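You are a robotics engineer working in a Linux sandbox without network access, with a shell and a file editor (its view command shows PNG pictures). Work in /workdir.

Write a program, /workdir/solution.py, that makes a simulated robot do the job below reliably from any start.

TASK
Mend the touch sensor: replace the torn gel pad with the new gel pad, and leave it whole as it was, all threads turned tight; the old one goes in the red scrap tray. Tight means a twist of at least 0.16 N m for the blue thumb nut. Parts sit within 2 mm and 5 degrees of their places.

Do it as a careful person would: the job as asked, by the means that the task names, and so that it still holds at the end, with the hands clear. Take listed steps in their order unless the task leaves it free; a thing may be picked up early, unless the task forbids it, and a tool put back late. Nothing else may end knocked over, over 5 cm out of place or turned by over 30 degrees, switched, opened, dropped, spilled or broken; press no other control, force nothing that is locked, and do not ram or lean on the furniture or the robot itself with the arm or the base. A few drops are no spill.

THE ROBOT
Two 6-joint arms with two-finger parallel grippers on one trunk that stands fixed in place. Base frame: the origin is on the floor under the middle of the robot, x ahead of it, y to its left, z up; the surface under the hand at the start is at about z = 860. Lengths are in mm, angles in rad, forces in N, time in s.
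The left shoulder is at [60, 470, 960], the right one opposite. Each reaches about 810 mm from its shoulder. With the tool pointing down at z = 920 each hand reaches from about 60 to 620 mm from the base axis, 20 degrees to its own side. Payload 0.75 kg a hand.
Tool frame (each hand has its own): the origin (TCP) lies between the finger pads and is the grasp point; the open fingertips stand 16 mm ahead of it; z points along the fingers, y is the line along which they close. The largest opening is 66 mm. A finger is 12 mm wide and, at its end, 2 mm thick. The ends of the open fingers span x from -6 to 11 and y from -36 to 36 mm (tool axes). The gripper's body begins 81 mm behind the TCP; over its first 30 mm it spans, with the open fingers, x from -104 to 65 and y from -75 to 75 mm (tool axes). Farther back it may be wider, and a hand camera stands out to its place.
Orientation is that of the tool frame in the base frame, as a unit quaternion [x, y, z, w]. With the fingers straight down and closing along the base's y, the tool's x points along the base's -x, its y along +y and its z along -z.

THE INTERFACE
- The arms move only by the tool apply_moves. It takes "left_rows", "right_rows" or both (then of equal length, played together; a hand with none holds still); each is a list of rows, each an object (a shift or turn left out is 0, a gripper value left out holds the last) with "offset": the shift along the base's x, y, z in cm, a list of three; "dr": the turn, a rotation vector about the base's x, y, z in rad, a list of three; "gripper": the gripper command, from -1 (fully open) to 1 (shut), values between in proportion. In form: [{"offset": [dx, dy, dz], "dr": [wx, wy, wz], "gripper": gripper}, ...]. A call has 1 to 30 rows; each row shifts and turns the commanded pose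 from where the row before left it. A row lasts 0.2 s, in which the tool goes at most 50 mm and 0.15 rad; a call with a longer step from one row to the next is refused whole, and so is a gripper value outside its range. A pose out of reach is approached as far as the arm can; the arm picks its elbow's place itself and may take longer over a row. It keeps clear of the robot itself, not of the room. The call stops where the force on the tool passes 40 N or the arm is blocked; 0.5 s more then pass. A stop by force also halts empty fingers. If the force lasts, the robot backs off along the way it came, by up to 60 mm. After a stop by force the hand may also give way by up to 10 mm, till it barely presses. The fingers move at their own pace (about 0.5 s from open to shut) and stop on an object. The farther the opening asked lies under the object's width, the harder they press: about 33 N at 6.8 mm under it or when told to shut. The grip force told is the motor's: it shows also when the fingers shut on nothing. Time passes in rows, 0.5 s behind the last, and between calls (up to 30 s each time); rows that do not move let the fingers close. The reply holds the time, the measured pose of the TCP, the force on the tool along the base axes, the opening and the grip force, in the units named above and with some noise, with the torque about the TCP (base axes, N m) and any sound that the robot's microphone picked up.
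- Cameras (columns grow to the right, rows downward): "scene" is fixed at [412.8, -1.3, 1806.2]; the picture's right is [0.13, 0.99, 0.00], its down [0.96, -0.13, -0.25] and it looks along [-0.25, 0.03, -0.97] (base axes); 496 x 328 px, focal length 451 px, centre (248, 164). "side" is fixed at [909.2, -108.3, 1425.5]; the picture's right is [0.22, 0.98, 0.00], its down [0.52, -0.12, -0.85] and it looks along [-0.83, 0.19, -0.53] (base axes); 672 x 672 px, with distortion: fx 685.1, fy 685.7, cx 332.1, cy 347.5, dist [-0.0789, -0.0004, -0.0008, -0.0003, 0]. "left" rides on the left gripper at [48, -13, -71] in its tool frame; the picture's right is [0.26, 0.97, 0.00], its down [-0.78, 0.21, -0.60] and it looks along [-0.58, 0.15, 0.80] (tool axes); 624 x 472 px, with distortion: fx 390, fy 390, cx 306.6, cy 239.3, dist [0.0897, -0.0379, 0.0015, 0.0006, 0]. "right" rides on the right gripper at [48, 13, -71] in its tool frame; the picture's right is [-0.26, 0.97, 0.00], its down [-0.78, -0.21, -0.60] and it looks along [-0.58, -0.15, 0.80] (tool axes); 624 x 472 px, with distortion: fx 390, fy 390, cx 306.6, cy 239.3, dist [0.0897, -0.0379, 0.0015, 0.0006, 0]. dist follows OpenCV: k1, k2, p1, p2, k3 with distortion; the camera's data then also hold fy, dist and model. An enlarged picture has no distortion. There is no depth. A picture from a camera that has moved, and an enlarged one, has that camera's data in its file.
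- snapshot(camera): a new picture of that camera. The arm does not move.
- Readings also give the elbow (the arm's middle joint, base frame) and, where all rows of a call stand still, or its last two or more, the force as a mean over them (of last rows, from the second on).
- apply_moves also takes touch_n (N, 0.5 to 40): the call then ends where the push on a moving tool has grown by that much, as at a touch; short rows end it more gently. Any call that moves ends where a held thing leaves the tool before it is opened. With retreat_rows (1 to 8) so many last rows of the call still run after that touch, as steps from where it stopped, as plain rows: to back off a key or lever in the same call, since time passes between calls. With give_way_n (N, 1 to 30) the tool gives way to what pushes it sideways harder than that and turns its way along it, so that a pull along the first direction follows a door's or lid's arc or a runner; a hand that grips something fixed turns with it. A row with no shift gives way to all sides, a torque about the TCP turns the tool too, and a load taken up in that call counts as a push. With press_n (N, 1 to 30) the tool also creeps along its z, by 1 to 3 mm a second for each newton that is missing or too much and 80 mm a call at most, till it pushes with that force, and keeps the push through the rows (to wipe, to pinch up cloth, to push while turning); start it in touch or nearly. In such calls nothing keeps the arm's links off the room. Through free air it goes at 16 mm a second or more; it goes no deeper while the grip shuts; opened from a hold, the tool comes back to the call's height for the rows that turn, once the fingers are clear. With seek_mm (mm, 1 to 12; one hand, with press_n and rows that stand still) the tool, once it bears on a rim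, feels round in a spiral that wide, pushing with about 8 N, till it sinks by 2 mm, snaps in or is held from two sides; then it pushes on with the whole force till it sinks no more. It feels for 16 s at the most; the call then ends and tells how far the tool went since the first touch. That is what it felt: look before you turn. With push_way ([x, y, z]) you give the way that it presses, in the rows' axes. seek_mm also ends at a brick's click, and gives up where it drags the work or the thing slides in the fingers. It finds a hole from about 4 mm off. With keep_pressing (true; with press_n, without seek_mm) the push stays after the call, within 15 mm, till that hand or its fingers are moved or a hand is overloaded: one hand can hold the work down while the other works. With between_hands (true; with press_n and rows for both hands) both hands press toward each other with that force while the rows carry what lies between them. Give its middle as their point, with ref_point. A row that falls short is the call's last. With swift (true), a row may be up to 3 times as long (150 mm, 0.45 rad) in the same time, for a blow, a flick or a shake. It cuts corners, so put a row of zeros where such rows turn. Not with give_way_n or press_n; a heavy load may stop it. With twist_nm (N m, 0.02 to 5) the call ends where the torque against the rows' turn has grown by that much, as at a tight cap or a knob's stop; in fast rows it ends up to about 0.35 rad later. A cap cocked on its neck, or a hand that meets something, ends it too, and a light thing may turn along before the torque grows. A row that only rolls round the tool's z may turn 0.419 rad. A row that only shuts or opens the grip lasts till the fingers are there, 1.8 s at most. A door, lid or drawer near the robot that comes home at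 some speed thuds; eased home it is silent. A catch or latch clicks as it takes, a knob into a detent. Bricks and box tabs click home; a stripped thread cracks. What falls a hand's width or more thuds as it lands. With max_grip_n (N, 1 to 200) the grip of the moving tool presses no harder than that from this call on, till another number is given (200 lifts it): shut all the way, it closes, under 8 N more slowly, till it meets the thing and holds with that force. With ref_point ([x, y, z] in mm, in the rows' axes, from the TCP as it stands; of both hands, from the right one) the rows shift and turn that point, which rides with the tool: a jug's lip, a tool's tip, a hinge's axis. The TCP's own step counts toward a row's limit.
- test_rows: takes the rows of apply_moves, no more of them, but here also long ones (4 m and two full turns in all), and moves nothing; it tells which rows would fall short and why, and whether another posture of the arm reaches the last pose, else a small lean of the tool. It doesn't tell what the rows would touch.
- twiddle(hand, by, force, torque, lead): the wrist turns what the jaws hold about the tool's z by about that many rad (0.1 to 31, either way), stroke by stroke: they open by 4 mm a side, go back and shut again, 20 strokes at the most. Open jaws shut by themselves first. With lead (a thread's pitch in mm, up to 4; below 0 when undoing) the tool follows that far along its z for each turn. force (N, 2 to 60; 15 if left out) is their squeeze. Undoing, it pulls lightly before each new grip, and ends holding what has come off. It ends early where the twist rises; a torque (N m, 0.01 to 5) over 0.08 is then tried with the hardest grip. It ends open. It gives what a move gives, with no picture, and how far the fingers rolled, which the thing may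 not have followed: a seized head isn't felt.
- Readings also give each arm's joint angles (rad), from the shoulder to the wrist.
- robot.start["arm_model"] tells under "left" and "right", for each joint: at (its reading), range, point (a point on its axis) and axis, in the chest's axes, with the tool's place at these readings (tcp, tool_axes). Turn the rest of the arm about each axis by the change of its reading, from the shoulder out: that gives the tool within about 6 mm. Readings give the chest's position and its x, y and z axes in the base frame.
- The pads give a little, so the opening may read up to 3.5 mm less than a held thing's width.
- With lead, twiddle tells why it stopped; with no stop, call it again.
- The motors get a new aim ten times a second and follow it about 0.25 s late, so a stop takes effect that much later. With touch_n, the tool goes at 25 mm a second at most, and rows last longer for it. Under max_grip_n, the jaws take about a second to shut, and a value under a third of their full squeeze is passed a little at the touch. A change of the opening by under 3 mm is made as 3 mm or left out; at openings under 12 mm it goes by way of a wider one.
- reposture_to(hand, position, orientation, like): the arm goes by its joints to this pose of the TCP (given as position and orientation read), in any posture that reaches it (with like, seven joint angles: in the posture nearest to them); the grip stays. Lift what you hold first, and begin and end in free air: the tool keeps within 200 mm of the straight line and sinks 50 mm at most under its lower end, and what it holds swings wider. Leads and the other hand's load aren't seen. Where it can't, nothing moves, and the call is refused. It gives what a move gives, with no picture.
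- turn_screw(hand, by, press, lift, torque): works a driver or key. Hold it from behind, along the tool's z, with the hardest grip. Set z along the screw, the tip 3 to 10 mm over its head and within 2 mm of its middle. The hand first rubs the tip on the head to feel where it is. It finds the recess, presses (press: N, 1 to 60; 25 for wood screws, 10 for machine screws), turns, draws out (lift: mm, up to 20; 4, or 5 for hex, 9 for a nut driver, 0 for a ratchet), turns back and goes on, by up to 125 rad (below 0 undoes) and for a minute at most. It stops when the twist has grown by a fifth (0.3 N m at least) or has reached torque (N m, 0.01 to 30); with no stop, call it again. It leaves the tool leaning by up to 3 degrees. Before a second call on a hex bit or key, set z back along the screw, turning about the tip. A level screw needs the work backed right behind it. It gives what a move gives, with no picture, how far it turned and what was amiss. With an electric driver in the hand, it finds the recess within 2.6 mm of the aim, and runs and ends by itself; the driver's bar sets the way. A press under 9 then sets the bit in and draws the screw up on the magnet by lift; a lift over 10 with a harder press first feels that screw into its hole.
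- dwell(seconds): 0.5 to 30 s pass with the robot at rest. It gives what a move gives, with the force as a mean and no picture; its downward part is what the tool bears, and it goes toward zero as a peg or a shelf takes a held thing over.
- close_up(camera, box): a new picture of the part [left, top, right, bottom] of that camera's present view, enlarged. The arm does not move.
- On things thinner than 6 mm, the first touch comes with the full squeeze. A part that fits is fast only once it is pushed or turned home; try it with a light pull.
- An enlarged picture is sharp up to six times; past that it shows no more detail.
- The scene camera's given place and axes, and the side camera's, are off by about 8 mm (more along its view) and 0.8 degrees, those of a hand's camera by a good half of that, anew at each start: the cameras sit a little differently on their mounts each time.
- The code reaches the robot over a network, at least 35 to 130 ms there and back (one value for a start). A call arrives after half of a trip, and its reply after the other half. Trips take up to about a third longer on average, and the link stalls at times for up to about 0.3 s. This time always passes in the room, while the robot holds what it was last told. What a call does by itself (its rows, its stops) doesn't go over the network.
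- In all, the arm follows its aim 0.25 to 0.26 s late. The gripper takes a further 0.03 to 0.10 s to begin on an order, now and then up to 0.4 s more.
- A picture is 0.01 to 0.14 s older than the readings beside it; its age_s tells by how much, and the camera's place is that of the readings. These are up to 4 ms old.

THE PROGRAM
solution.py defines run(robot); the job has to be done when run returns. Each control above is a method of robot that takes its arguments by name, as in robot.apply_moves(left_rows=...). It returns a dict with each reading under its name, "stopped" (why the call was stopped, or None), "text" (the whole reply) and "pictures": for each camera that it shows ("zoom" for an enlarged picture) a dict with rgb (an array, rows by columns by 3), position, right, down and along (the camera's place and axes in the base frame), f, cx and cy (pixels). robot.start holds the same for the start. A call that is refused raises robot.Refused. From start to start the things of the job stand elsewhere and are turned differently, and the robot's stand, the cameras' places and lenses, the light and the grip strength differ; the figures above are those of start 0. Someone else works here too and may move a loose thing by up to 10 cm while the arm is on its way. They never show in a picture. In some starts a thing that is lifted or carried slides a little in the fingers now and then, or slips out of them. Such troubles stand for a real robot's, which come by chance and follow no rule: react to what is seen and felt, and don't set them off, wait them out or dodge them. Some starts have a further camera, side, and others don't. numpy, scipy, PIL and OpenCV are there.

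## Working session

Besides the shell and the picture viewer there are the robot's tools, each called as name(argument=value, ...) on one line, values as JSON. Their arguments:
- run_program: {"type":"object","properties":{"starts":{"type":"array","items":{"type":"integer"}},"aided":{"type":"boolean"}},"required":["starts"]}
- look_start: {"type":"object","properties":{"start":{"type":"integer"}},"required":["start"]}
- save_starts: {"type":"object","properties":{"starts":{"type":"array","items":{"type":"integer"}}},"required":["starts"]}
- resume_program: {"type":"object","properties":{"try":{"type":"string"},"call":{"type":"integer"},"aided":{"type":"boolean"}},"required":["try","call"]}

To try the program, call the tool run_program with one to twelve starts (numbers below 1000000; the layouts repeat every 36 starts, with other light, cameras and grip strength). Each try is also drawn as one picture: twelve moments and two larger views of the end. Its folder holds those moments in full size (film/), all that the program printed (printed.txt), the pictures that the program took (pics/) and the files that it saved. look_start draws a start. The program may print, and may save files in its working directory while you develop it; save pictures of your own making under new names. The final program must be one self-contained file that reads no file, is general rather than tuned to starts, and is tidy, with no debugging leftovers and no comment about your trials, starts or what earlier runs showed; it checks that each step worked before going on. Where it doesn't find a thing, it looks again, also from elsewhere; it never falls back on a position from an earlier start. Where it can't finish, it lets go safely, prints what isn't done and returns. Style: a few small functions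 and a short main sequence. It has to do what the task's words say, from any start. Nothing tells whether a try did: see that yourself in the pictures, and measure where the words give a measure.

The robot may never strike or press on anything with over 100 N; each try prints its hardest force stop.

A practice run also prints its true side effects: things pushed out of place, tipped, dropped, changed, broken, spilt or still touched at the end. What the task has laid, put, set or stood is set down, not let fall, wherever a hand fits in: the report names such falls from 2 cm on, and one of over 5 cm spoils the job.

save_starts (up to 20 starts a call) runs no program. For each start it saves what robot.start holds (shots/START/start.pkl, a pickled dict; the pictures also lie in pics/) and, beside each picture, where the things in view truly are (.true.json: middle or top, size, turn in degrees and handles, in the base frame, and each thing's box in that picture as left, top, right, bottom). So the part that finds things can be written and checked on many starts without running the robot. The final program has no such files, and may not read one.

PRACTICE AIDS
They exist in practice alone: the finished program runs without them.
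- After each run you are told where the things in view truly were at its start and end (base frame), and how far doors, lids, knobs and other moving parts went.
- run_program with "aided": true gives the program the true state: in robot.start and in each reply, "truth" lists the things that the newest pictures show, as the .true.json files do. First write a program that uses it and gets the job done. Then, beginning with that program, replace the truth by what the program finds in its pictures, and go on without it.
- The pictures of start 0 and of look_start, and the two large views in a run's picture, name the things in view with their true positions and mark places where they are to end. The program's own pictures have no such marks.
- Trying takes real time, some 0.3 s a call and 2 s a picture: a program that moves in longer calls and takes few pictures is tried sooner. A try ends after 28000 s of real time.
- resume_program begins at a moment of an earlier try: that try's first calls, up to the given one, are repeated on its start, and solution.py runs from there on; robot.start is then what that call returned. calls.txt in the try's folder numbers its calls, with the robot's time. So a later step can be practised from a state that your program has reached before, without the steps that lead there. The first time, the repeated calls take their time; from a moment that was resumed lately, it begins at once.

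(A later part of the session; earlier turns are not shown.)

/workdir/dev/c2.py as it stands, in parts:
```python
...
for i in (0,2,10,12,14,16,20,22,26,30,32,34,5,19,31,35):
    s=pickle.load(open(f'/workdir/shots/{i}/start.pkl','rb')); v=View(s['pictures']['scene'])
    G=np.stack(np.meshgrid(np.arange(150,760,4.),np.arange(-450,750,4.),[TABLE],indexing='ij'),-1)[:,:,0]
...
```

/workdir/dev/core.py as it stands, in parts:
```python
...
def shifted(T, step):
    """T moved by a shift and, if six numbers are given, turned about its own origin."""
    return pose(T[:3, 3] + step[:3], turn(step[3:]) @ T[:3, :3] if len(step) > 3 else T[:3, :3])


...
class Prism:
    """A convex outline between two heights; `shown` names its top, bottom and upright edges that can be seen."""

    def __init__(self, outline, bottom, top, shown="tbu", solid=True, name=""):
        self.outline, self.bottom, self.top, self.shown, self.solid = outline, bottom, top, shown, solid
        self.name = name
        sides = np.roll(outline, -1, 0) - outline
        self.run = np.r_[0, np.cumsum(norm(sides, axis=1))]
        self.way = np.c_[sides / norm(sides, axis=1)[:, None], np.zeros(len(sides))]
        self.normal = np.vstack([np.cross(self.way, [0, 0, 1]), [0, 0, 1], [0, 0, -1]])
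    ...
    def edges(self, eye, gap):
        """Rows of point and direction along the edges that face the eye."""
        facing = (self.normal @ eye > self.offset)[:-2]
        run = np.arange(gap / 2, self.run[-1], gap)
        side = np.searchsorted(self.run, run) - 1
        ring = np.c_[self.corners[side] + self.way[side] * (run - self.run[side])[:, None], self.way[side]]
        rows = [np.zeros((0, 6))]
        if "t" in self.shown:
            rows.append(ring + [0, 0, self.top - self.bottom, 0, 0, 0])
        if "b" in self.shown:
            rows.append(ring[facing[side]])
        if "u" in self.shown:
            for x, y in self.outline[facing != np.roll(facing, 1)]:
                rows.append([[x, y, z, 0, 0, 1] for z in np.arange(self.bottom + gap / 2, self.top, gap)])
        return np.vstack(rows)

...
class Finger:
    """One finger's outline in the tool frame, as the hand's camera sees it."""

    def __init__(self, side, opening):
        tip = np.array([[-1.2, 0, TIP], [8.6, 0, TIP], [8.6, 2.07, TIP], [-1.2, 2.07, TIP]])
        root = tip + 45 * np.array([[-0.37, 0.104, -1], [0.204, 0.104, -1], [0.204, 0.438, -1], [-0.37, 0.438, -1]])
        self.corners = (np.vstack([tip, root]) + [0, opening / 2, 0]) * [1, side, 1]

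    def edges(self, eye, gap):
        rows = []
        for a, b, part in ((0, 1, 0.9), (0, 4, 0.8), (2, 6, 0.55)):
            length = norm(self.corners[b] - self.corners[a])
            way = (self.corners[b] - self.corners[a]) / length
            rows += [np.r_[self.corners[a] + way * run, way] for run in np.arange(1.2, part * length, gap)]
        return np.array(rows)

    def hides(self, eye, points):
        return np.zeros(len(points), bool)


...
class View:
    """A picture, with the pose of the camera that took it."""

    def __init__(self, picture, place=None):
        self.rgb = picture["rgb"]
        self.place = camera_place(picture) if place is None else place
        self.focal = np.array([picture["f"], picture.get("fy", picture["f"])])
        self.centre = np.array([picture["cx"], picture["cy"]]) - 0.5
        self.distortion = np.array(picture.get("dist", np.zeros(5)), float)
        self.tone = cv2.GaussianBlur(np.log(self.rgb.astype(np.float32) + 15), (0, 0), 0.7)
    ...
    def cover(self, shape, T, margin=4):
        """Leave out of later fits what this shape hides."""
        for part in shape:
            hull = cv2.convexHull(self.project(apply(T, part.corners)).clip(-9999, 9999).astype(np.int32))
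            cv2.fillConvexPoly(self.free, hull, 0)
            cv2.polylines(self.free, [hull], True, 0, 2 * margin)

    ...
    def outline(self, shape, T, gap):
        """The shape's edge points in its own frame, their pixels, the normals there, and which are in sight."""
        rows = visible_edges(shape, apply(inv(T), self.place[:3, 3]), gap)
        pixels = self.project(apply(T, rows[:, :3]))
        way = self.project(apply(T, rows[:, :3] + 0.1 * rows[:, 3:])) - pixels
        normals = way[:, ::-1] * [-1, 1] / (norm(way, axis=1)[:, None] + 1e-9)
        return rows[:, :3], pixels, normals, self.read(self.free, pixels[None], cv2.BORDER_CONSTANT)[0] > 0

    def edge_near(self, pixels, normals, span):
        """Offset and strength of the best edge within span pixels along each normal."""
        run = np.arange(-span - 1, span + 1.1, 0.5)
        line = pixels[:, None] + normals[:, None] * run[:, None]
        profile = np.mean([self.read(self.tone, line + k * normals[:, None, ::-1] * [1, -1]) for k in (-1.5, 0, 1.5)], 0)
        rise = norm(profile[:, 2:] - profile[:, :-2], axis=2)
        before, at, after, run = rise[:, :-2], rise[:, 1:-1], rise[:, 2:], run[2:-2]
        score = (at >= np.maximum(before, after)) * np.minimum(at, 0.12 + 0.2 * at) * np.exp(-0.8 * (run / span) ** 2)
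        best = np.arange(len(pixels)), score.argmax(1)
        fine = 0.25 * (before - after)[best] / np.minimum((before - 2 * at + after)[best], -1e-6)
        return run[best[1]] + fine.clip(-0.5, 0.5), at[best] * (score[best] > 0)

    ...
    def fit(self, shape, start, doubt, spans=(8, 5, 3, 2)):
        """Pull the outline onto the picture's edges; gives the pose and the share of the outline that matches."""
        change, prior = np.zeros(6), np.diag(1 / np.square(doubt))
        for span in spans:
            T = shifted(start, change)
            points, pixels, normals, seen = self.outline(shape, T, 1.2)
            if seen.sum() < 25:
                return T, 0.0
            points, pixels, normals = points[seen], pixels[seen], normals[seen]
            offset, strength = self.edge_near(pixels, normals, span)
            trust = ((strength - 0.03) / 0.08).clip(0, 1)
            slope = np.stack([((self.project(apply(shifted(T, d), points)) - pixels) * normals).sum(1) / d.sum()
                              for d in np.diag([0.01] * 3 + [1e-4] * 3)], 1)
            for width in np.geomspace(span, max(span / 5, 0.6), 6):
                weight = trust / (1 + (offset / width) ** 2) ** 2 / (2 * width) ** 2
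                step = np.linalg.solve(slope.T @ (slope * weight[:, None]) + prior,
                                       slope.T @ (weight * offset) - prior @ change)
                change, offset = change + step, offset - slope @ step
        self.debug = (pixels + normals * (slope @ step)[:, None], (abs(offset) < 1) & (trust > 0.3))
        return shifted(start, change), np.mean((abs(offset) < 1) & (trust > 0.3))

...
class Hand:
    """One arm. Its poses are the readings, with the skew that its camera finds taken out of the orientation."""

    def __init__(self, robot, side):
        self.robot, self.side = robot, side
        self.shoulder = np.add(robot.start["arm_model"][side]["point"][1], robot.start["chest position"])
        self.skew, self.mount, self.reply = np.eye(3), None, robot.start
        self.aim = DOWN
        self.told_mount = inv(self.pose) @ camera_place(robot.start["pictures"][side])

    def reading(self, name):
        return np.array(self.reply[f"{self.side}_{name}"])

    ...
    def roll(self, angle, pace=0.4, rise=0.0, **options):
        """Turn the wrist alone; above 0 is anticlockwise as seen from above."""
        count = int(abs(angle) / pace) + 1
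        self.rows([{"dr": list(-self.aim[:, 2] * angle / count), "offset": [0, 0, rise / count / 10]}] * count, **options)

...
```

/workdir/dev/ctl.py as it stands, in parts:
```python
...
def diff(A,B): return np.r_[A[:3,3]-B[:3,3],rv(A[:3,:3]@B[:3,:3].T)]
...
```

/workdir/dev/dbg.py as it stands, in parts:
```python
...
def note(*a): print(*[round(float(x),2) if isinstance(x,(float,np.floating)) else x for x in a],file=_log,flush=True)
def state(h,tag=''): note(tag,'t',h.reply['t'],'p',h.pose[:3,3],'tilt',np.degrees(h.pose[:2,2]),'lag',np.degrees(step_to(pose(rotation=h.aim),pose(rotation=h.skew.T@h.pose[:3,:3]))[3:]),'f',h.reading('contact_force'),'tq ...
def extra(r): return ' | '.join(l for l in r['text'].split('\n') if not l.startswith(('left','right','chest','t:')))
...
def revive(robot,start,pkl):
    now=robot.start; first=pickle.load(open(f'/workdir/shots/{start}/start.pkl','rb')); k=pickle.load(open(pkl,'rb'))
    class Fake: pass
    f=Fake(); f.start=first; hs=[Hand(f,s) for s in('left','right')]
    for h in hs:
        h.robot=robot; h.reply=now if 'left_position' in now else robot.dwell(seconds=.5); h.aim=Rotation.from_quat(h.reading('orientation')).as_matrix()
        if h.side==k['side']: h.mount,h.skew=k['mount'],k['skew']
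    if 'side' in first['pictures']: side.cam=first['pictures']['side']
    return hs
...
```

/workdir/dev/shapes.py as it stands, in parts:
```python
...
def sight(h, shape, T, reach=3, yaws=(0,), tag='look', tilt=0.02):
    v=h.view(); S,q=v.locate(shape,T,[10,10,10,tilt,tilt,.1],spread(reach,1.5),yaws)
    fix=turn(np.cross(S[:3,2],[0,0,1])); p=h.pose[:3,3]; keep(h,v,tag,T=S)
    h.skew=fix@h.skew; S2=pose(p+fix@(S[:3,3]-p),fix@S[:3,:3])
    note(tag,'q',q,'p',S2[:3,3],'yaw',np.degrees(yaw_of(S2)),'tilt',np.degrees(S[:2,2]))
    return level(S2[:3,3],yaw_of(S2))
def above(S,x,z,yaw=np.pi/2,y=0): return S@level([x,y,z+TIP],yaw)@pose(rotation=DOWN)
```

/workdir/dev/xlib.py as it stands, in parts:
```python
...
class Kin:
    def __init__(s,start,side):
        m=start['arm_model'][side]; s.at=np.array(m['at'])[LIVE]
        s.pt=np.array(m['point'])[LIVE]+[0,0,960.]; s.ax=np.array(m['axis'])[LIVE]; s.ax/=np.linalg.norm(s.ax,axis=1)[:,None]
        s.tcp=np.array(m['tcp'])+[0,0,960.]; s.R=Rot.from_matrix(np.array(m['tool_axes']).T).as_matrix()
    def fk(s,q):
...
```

View /workdir/t.png

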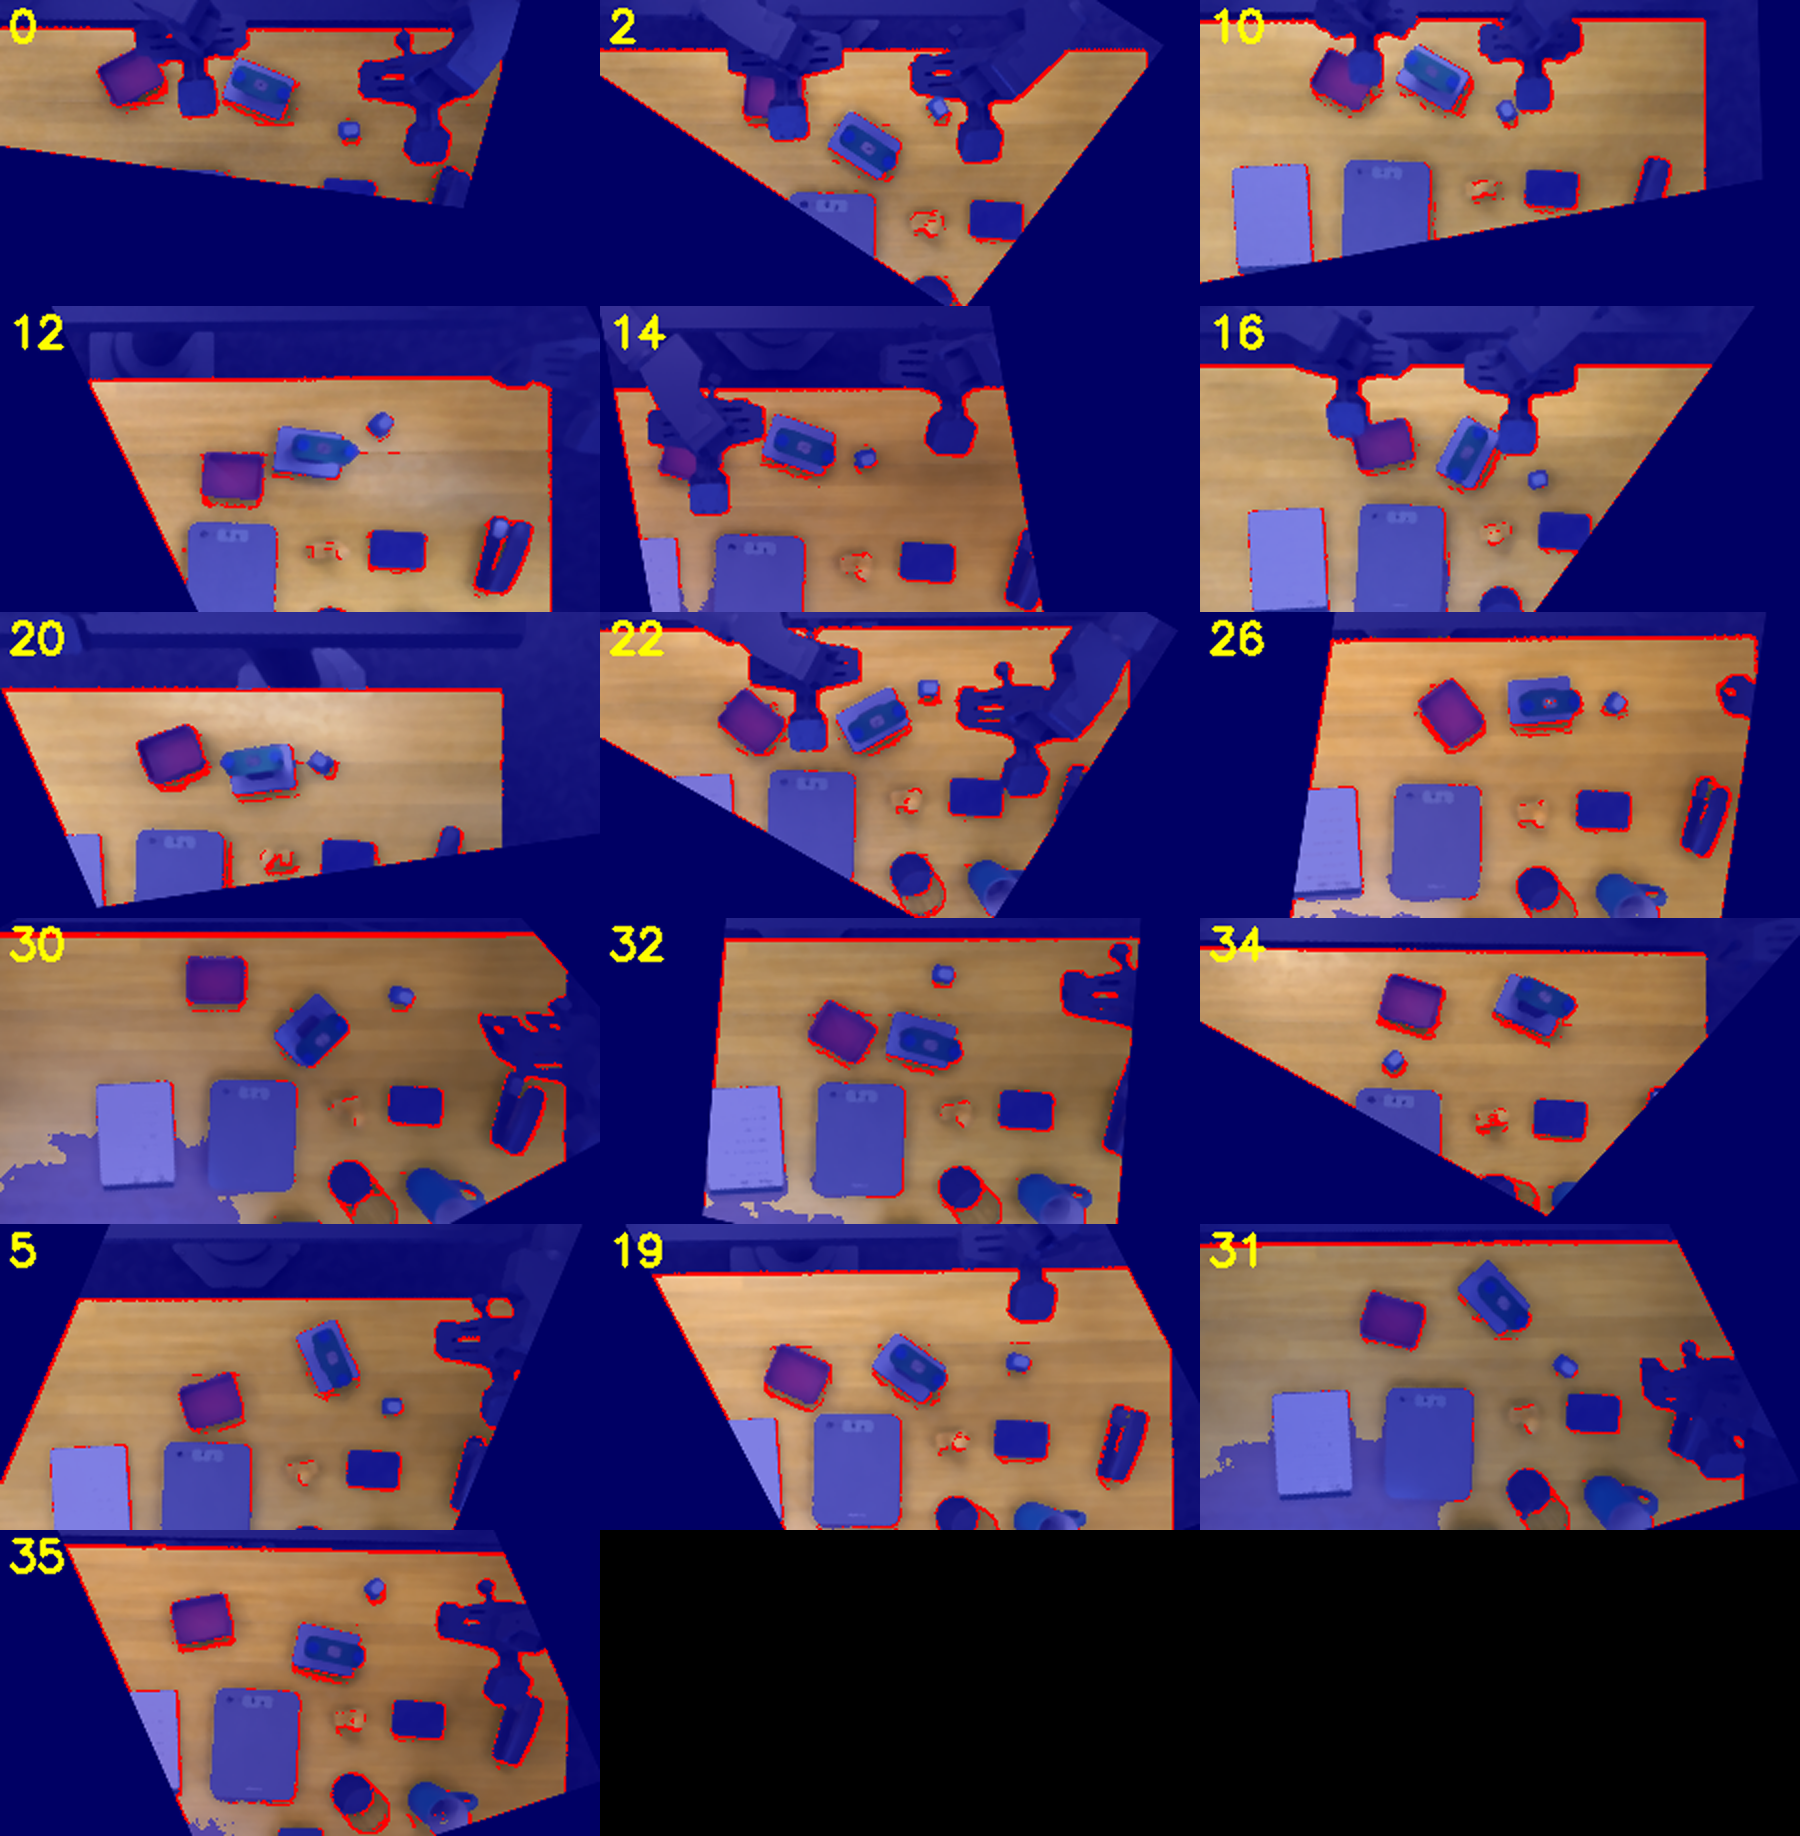

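```bash
cd /workdir; mkdir -p src; cat > src/a_geometry.py <<'E'
"""Replace the touch sensor's torn gel pad: open the sensor, scrap the old pad, fit the new one, close it tight."""
import cv2
import numpy as np
from scipy.spatial.transform import Rotation

inv, norm = np.linalg.inv, np.linalg.norm
TABLE = 860.0
TIP = 16.0
DOWN = np.diag([-1.0, 1.0, -1.0])


class Mishap(Exception):
    """A step did not work out and may be tried again."""


# ---------------------------------------------------------------- geometry

def turn(vector):
    return Rotation.from_rotvec(vector).as_matrix()


def pose(position=(0, 0, 0), rotation=np.eye(3)):
    T = np.eye(4)
    T[:3, :3], T[:3, 3] = rotation, position
    return T


def level(position=(0, 0, 0), yaw=0.0):
    return pose(position, turn([0, 0, yaw]))


def yaw_of(T):
    return np.arctan2(T[1, 0], T[0, 0])


def apply(T, points):
    return np.asarray(points, float) @ T[:3, :3].T + T[:3, 3]


def shifted(T, step):
    """T moved by a shift and, if six numbers are given, turned about its own origin."""
    return pose(T[:3, 3] + step[:3], turn(step[3:]) @ T[:3, :3] if len(step) > 3 else T[:3, :3])


def raised(T, height):
    return shifted(T, [0, 0, height])


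def step_to(goal, T):
    return np.r_[goal[:3, 3] - T[:3, 3], Rotation.from_matrix(goal[:3, :3] @ T[:3, :3].T).as_rotvec()]


def apart(A, B):
    return norm(A[:2, 3] - B[:2, 3])


def tool_at(T, height, yaw=0.0):
    """The tool pointing down on a frame, with its fingertips this high over the origin."""
    return T @ level((0, 0, height + TIP), yaw) @ pose(rotation=DOWN)


def grid(*axes):
    return np.stack(np.meshgrid(*axes), -1).reshape(-1, len(axes))


def spread(reach, pitch):
    run = np.arange(-reach, reach + 0.01, pitch)
    return grid(run, run, [0.0])


# ---------------------------------------------------------------- shapes

def box(length, width, radius=0.0):
    angle = np.linspace(0, np.pi / 2, 4 if radius else 1)
    corner = np.c_[length / 2 - radius + radius * np.cos(angle), width / 2 - radius + radius * np.sin(angle)]
    return np.vstack([corner, (corner * [-1, 1])[::-1], -corner, (corner * [1, -1])[::-1]])


def disc(diameter, x=0.0):
    angle = np.arange(24) * np.pi / 12
    return np.c_[x + diameter / 2 * np.cos(angle), diameter / 2 * np.sin(angle)]


class Prism:
    """A convex outline between two heights; `shown` names its top, bottom and upright edges that can be seen."""

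    def __init__(self, outline, bottom, top, shown="tbu", solid=True):
        self.outline, self.bottom, self.top, self.shown, self.solid = outline, bottom, top, shown, solid
        sides = np.roll(outline, -1, 0) - outline
        self.run = np.r_[0, np.cumsum(norm(sides, axis=1))]
        self.way = np.c_[sides / norm(sides, axis=1)[:, None], np.zeros(len(sides))]
        self.normal = np.vstack([np.cross(self.way, [0, 0, 1]), [0, 0, 1], [0, 0, -1]])
        self.offset = np.r_[(self.normal[:-2, :2] * outline).sum(1), top, -bottom]
        self.corners = np.vstack([np.c_[outline, np.full(len(outline), z)] for z in (bottom, top)])

    def moved(self, x, y, z):
        return Prism(self.outline + [x, y], self.bottom + z, self.top + z, self.shown, self.solid)

    def edges(self, eye, gap):
        """Rows of point and direction along the edges that face the eye."""
        facing = (self.normal @ eye > self.offset)[:-2]
        run = np.arange(gap / 2, self.run[-1], gap)
        side = np.searchsorted(self.run, run) - 1
        ring = np.c_[self.corners[side] + self.way[side] * (run - self.run[side])[:, None], self.way[side]]
        rows = [np.zeros((0, 6))]
        if "t" in self.shown:
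            rows.append(ring + [0, 0, self.top - self.bottom, 0, 0, 0])
        if "b" in self.shown:
            rows.append(ring[facing[side]])
        if "u" in self.shown:
            for x, y in self.outline[facing != np.roll(facing, 1)]:
                rows += [[x, y, z, 0, 0, 1] for z in np.arange(self.bottom + gap / 2, self.top, gap)]
        return np.vstack(rows)

    def hides(self, eye, points):
        rate = (points - eye) @ self.normal.T + 1e-9
        cut = (self.offset - 0.2 - self.normal @ eye) / rate
        return self.solid & (np.where(rate < 0, cut, 0).max(1) < np.where(rate > 0, cut, 1).min(1).clip(max=1))


class Finger:
    """One finger's outline in the tool frame, as the hand's camera sees it."""

    def __init__(self, side, opening):
        tip = np.array([[-1.2, 0, TIP], [8.6, 0, TIP], [8.6, 2.07, TIP], [-1.2, 2.07, TIP]])
        root = tip + 45 * np.array([[-0.37, 0.104, -1], [0.204, 0.104, -1], [0.204, 0.438, -1], [-0.37, 0.438, -1]])
        self.corners = (np.vstack([tip, root]) + [0, opening / 2, 0]) * [1, side, 1]

    def edges(self, eye, gap):
        rows = []
        for a, b, part in ((0, 1, 0.9), (0, 4, 0.8), (2, 6, 0.55)):
            length = norm(self.corners[b] - self.corners[a])
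            way = (self.corners[b] - self.corners[a]) / length
            rows += [np.r_[self.corners[a] + way * run, way] for run in np.arange(1.2, part * length, gap)]
        return np.array(rows)

    def hides(self, eye, points):
        return np.zeros(len(points), bool)


def fingers(opening):
    return [Finger(-1, opening), Finger(1, opening)]


def hand_hull(opening):
    """Points on the outside of the fingers, the camera and the gripper's body, in the tool frame."""
    jaws = [[x, side * (opening / 2 + 2 + 0.44 * h), TIP - h]
            for h in range(0, 91, 15) for x in (-2 - 0.37 * h, 0, 9 + 0.2 * h) for side in (-1, 1)]
    camera = [[x, y, z] for x, z in ((32, -56), (55, -68), (80, -82)) for y in (-36, -12, 12, 36)]
    return np.vstack([jaws, camera, grid(np.linspace(-104, 65, 7), np.linspace(-75, 75, 6), [-81])])


STUD = 43.0
STUDS = {x: [Prism(disc(5.9, x), 64.6, 80, "u"), Prism(disc(3.9, x), 80, 81, "t")] for x in (-STUD, STUD)}
BODY = [Prism(box(123.3, 83.3), 0, 17.9, "t"), Prism(box(49.7, 43.7, 2), 20.3, 55.6),
        Prism(box(37, 31.1), 50, 55.6, "t", False), *[Prism(disc(11, x), 20, 64.6, "tu") for x in STUDS],
        *STUDS[-STUD], *STUDS[STUD]]
NUT = [Prism(disc(21.8), 4.3, 13), Prism(disc(6.4), 0, 13, "t", False)]
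BEZEL = [Prism(box(109.8, 43.8, 12), -0.3, 7.4), Prism(box(26.3, 21.2), 0, 7.4, "t", False),
         *[Prism(disc(7.4, x), 0, 7.4, "t", False) for x in STUDS]]
PAD = [Prism(box(36.1, 30.1), 1.7, 15.7), Prism(box(25.5, 19.9, 2), 15.7, 25.4, "tu")]
TRAY = [Prism(box(110, 85, 8), 0, 26, "t"), Prism(box(104, 79, 5), 4, 26, "t", False)]

# Lowest and highest hue, saturation and value; the hue is OpenCV's, plus 20 so that red does not wrap.
GREEN, BLUE, RED = ((80, 100, 35), (115, 255, 255)), ((122, 155, 45), (135, 255, 255)), ((12, 115, 60), (24, 255, 255))
PALE_BLUE, GREY, BLACK = ((120, 55, 60), (134, 175, 255)), ((0, 0, 45), (180, 75, 200)), ((0, 0, 0), (180, 255, 85))
WOOD = ((28, 50, 60), (45, 255, 255))
E
cat > src/b_view.py <<'E'


# ---------------------------------------------------------------- seeing

def camera_place(picture):
    axes = np.array([picture["right"], picture["down"], picture["along"]]).T
    return pose(picture["position"], Rotation.from_matrix(axes).as_matrix())


def coloured(rgb, colour):
    hsv = cv2.cvtColor(rgb, cv2.COLOR_RGB2HSV)
    hsv[..., 0] = (hsv[..., 0] + 20) % 180
    return cv2.inRange(hsv, *colour) // 255


class View:
    """A picture, with the pose of the camera that took it."""

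    def __init__(self, picture, place):
        self.rgb, self.place = picture["rgb"], place
        self.focal = np.array([picture["f"], picture.get("fy", picture["f"])])
        self.centre = np.array([picture["cx"], picture["cy"]]) - 0.5
        self.distortion = np.array(picture.get("dist", np.zeros(5)), float)
        self.tone = cv2.GaussianBlur(np.log(self.rgb.astype(np.float32) + 15), (0, 0), 0.7)
        self.free = np.ones(self.rgb.shape[:2], np.uint8)

    def project(self, points):
        local = apply(inv(self.place), points)
        x, y = np.moveaxis(local[..., :2] / local[..., 2:].clip(min=5), -1, 0)
        k1, k2, p1, p2, k3 = self.distortion
        r = np.minimum(x * x + y * y, 1.5)
        gain = 1 + k1 * r + k2 * r ** 2 + k3 * r ** 3
        bent = [x * gain + 2 * p1 * x * y + p2 * (r + 2 * x * x), y * gain + p1 * (r + 2 * y * y) + 2 * p2 * x * y]
        return np.stack(bent, -1) * self.focal + self.centre

    def on_plane(self, pixels, z):
        flat = (np.asarray(pixels, float) - self.centre) / self.focal
        flat = cv2.undistortPoints(flat.reshape(-1, 1, 2), np.eye(3), self.distortion).reshape(-1, 2)
        rays = np.c_[flat, np.ones(len(flat))] @ self.place[:3, :3].T
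        return self.place[:3, 3] + rays * (z - self.place[2, 3]) / rays[:, 2:].clip(max=-0.01)

    def read(self, image, pixels, outside=cv2.BORDER_REPLICATE):
        pixels = pixels.astype(np.float32)
        return cv2.remap(image, pixels[..., 0], pixels[..., 1], cv2.INTER_LINEAR, borderMode=outside)

    def cover(self, shape, T, margin=4):
        """Leave out of later fits what this shape hides."""
        for part in shape:
            hull = cv2.convexHull(self.project(apply(T, part.corners)).clip(-9999, 9999).astype(np.int32))
            cv2.fillConvexPoly(self.free, hull, 0)
            cv2.polylines(self.free, [hull], True, 0, 2 * margin)

    def patches(self, colour, size, z):
        """Level poses of the patches of this colour and about this size at height z, the best match first."""
        mask = coloured(cv2.medianBlur(self.rgb, 3), colour) * self.free
        found = []
        for contour in cv2.findContours(mask, cv2.RETR_EXTERNAL, cv2.CHAIN_APPROX_NONE)[0]:
            if len(contour) > 12:
                middle, sides, angle = cv2.minAreaRect(self.on_plane(contour[:, 0], z)[:, :2].astype(np.float32))
                misfit = abs(np.log((np.sort(sides)[::-1] + 1) / size)).max()
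                if misfit < 0.55 and middle[0] < 640:
                    found.append((misfit, level((*middle, z), np.radians(angle + 90 * (sides[1] > sides[0])))))
        return [T for _, T in sorted(found, key=lambda item: item[0])]

    def outline(self, shape, T, gap):
        """The shape's edge points in its own frame, their pixels, the normals there, and which are in sight."""
        eye = apply(inv(T), self.place[:3, 3])
        rows = np.vstack([part.edges(eye, gap) for part in shape])
        rows = rows[~np.any([part.hides(eye, rows[:, :3]) for part in shape], 0)]
        pixels = self.project(apply(T, rows[:, :3]))
        way = self.project(apply(T, rows[:, :3] + 0.1 * rows[:, 3:])) - pixels
        normals = way[:, ::-1] * [-1, 1] / (norm(way, axis=1)[:, None] + 1e-9)
        return rows[:, :3], pixels, normals, self.read(self.free, pixels[None], cv2.BORDER_CONSTANT)[0] > 0

    def edge_near(self, pixels, normals, span):
        """Offset and strength of the best edge within span pixels along each normal."""
        run = np.arange(-span - 1, span + 1.1, 0.5)
        line, along = pixels[:, None] + normals[:, None] * run[:, None], normals[:, None, ::-1] * [1, -1]
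        profile = np.mean([self.read(self.tone, line + k * along) for k in (-1.5, 0, 1.5)], 0)
        rise = norm(profile[:, 2:] - profile[:, :-2], axis=2)
        before, at, after, run = rise[:, :-2], rise[:, 1:-1], rise[:, 2:], run[2:-2]
        score = (at >= np.maximum(before, after)) * np.minimum(at, 0.12 + 0.2 * at) * np.exp(-0.8 * (run / span) ** 2)
        best = np.arange(len(pixels)), score.argmax(1)
        fine = 0.25 * (before - after)[best] / np.minimum((before - 2 * at + after)[best], -1e-6)
        return run[best[1]] + fine.clip(-0.5, 0.5), at[best] * (score[best] > 0)

    def search(self, shape, starts, shifts, keep=3):
        """The few shifted starts whose outline lies best on the picture's edges."""
        soft = cv2.GaussianBlur(self.tone, (0, 0), 1.5)
        found = []
        for start in starts:
            points, _, normals, _ = self.outline(shape, start, 3.0)
            pixels = self.project(apply(start, points) + shifts[:, None])
            contrast = norm(self.read(soft, pixels + 3 * normals) - self.read(soft, pixels - 3 * normals), axis=2)
            score = np.where(self.read(self.free, pixels, cv2.BORDER_CONSTANT), contrast.clip(max=0.5), 0.15).mean(1)
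            found += [(score[i], shifted(start, shifts[i])) for i in np.argsort(-score)[:keep]]
        return [T for _, T in sorted(found, key=lambda item: -item[0])[:keep]]

    def fit(self, shape, start, doubt, spans=(8, 5, 3, 2), gap=1.2):
        """Pull the outline onto the picture's edges; gives the pose and the share of the outline that matches."""
        change, prior = np.zeros(6), np.diag(1 / np.square(doubt))
        for span in spans:
            T = shifted(start, change)
            points, pixels, normals, seen = self.outline(shape, T, gap)
            if seen.sum() < max(20, 0.3 * len(seen)):
                return T, 0.0
            points, pixels, normals = points[seen], pixels[seen], normals[seen]
            offset, strength = self.edge_near(pixels, normals, span)
            trust = ((strength - 0.03) / 0.08).clip(0, 1)
            slope = np.stack([((self.project(apply(shifted(T, d), points)) - pixels) * normals).sum(1) / d.sum()
                              for d in np.diag([0.01] * 3 + [1e-4] * 3)], 1)
            for width in np.geomspace(span, max(span / 5, 0.6), 6):
                weight = trust / (1 + (offset / width) ** 2) ** 2 / (2 * width) ** 2
                step = np.linalg.solve(slope.T @ (slope * weight[:, None]) + prior,
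                                       slope.T @ (weight * offset) - prior @ change)
                change, offset = change + step, offset - slope @ step
        return shifted(start, change), np.mean((abs(offset) < 1) & (trust > 0.3))

    def locate(self, shape, starts, shifts, doubt):
        fits = [self.fit(shape, start, doubt) for start in self.search(shape, starts, shifts) + starts[:1]]
        return max(fits, key=lambda fit: fit[1])
E
cat > src/c_hand.py <<'E'


# ---------------------------------------------------------------- the hands

class Hand:
    """One arm. Its poses are the readings, with the skew that its camera finds taken out of the orientation."""
    SPAN, WRIST, CLEAR = 578.0, 200.0, TABLE + TIP + 125

    def __init__(self, robot, side):
        self.robot, self.side, self.reply = robot, side, robot.start
        model = robot.start["arm_model"][side]
        self.shoulder = np.add(model["point"][1], robot.start["chest position"])
        self.roll_sense = -np.sign(np.dot(model["axis"][6], model["tool_axes"][2]))
        self.skew, self.looks, self.aim = np.eye(3), 0, DOWN
        self.told_mount, self.mount = inv(self.pose) @ camera_place(robot.start["pictures"][side]), None
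        self.held, self.grip = None, None

    def reading(self, name):
        return np.array(self.reply[f"{self.side}_{name}"], float)

    def outward(self, position):
        """The turn about the upright that points the base's x from the shoulder to a position."""
        return turn([0, 0, np.arctan2(position[1] - self.shoulder[1], position[0] - self.shoulder[0])])

    def skew_at(self, position):
        return self.outward(position) @ self.skew @ self.outward(position).T

    @property
    def read_pose(self):
        return pose(self.reading("position"), Rotation.from_quat(self.reading("orientation")).as_matrix())

    @property
    def pose(self):
        T = self.read_pose
        return pose(T[:3, 3], self.skew_at(T[:3, 3]) @ T[:3, :3])

    @property
    def opening(self):
        return float(self.reading("gripper_width"))

    @property
    def wound(self):
        return self.roll_sense * self.reading("joint angles")[6]

    def wind(self, T):
        """The wrist's roll at a tool pose."""
        return yaw_of(pose(rotation=self.outward(T[:3, 3]).T @ T[:3, :3] @ DOWN))

    def leaning(self, T):
        """T, leant outward as far as it takes to reach it with ease, and that angle."""
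        out = self.outward(T[:3, 3])
        angles, back = np.arange(0, 1, 0.02), -self.WRIST * T[:3, 2]
        wrists = T[:3, 3] + Rotation.from_rotvec(np.outer(-angles, out[:, 1])).apply(back)
        angle = angles[np.argmin(norm(wrists - self.shoulder, axis=1).clip(min=self.SPAN))]
        return shifted(T, np.r_[0, 0, 0, -angle * out[:, 1]]), angle

    def play(self, rows, **options):
        for i in range(0, len(rows), 30):
            self.reply = self.robot.apply_moves(**{self.side + "_rows": rows[i:i + 30]}, **options)
            for row in rows[i:i + 30]:
                self.aim = turn(row.get("dr", [0, 0, 0])) @ self.aim
            why = self.reply["stopped"]
            if why and "as was asked" in why:
                return True
            if why:
                self.aim = self.read_pose[:3, :3]
                raise Mishap(f"the {self.side} hand {why}")
        return False

    def shift(self, step, pace=35.0, rest=0, **options):
        step = np.r_[step, 0, 0, 0][:6]
        count = int(max(norm(step[:3]) / pace, norm(step[3:]) / 0.13)) + 1
        unit = np.repeat([0.1, 0.001], 3)
        parts = np.diff(np.round(np.linspace(0, step, count + 1) / unit) * unit, axis=0)
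        rows = [{"offset": list(part[:3] / 10), "dr": list(part[3:])} for part in parts]
        return self.play(rows + [{"offset": [0, 0, 0]}] * rest, **options)

    def move(self, goal, pace=35.0):
        goal = pose(goal[:3, 3], self.skew_at(goal[:3, 3]).T @ goal[:3, :3])
        self.shift(step_to(goal, self.read_pose), pace, rest=1)

    def roll_rows(self, goal, pace=0.41, lead=0.0):
        """Rows that turn the wrist alone to this roll, which grows anticlockwise as seen from above."""
        count = int(abs(goal - self.wound) / pace) + 1
        angle = (goal - self.wound) / count
        return [{"dr": list(-angle * self.aim[:, 2]), "offset": [0, 0, lead * angle / (20 * np.pi)]}] * count

    def rise(self):
        if self.pose[2, 3] < self.CLEAR - 12:
            self.move(self.leaning(raised(self.pose, self.CLEAR + 6 - self.pose[2, 3]))[0], 20)

    def travel(self, goal):
        """Go to a pose, above everything on the table unless it is close by."""
        if apart(goal, self.pose) > 25 or abs(self.wind(goal) - self.wound) > 0.4:
            self.rise()
            if abs(self.wind(goal) - self.wound) > 0.6:
                self.play(self.roll_rows(self.wind(goal)))
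            if goal[2, 3] < self.CLEAR - 12:
                self.move(self.leaning(raised(goal, self.CLEAR - goal[2, 3]))[0])
        self.move(self.leaning(goal)[0], 25)

    def aside(self):
        goal = pose(self.shoulder + [200, 0, 170], DOWN)
        if apart(goal, self.pose) > 25:
            self.travel(goal)

    def glide(self, goal, within=1.0):
        """Come down on a position, mending on the way the sideways miss that the joints' friction leaves."""
        for _ in range(12):
            miss = goal[:3, 3] - self.pose[:3, 3]
            if miss[2] > -1.5 and (norm(miss[:2]) < within or miss[2] > 2):
                break
            self.shift(np.r_[0.7 * miss[:2], np.clip(miss[2], min(-4, 0.5 * miss[2]), 0)], 8)

    def touch_down(self, depth):
        return self.shift([0, 0, -depth], 3, touch_n=5)

    def jaws(self, opening, **options):
        self.play([{"gripper": 1 - min(opening, 66) / 33}], **options)

    def view(self):
        """A picture from the hand's camera, whose place on the hand is found once from the fingers' outline."""
        picture = self.robot.snapshot(camera=self.side)["pictures"][self.side]
        if self.mount is None:
            shifts = grid(*[np.arange(-9, 9.1, 1.2)] * 2, np.arange(-18, 18.1, 2)) @ self.told_mount[:3, :3].T
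            view = View(picture, self.told_mount)
            T, _ = view.locate(fingers(self.opening), [pose()], shifts, np.repeat([8, 0.006], 3))
            self.mount = inv(T) @ self.told_mount
        tool = camera_place(picture) @ inv(self.told_mount)
        view = View(picture, pose(tool[:3, 3], self.skew_at(tool[:3, 3]) @ tool[:3, :3]) @ self.mount)
        view.tool = view.place @ inv(self.mount)
        view.cover(fingers(self.opening), view.tool)
        return view

    def straighten(self, T):
        """A thing that stands level was seen at T: learn the skew from its tilt, and give its level pose."""
        here, tilt = self.pose[:3, 3], np.cross(T[:3, 2], [0, 0, 1])
        fix = turn(tilt * (1 if self.looks < 2 else 0.5))
        self.skew, self.looks = self.outward(here).T @ fix @ self.outward(here) @ self.skew, self.looks + 1
        return level(here + fix @ (T[:3, 3] - here), yaw_of(T))
E
```

```text
(no output)
```

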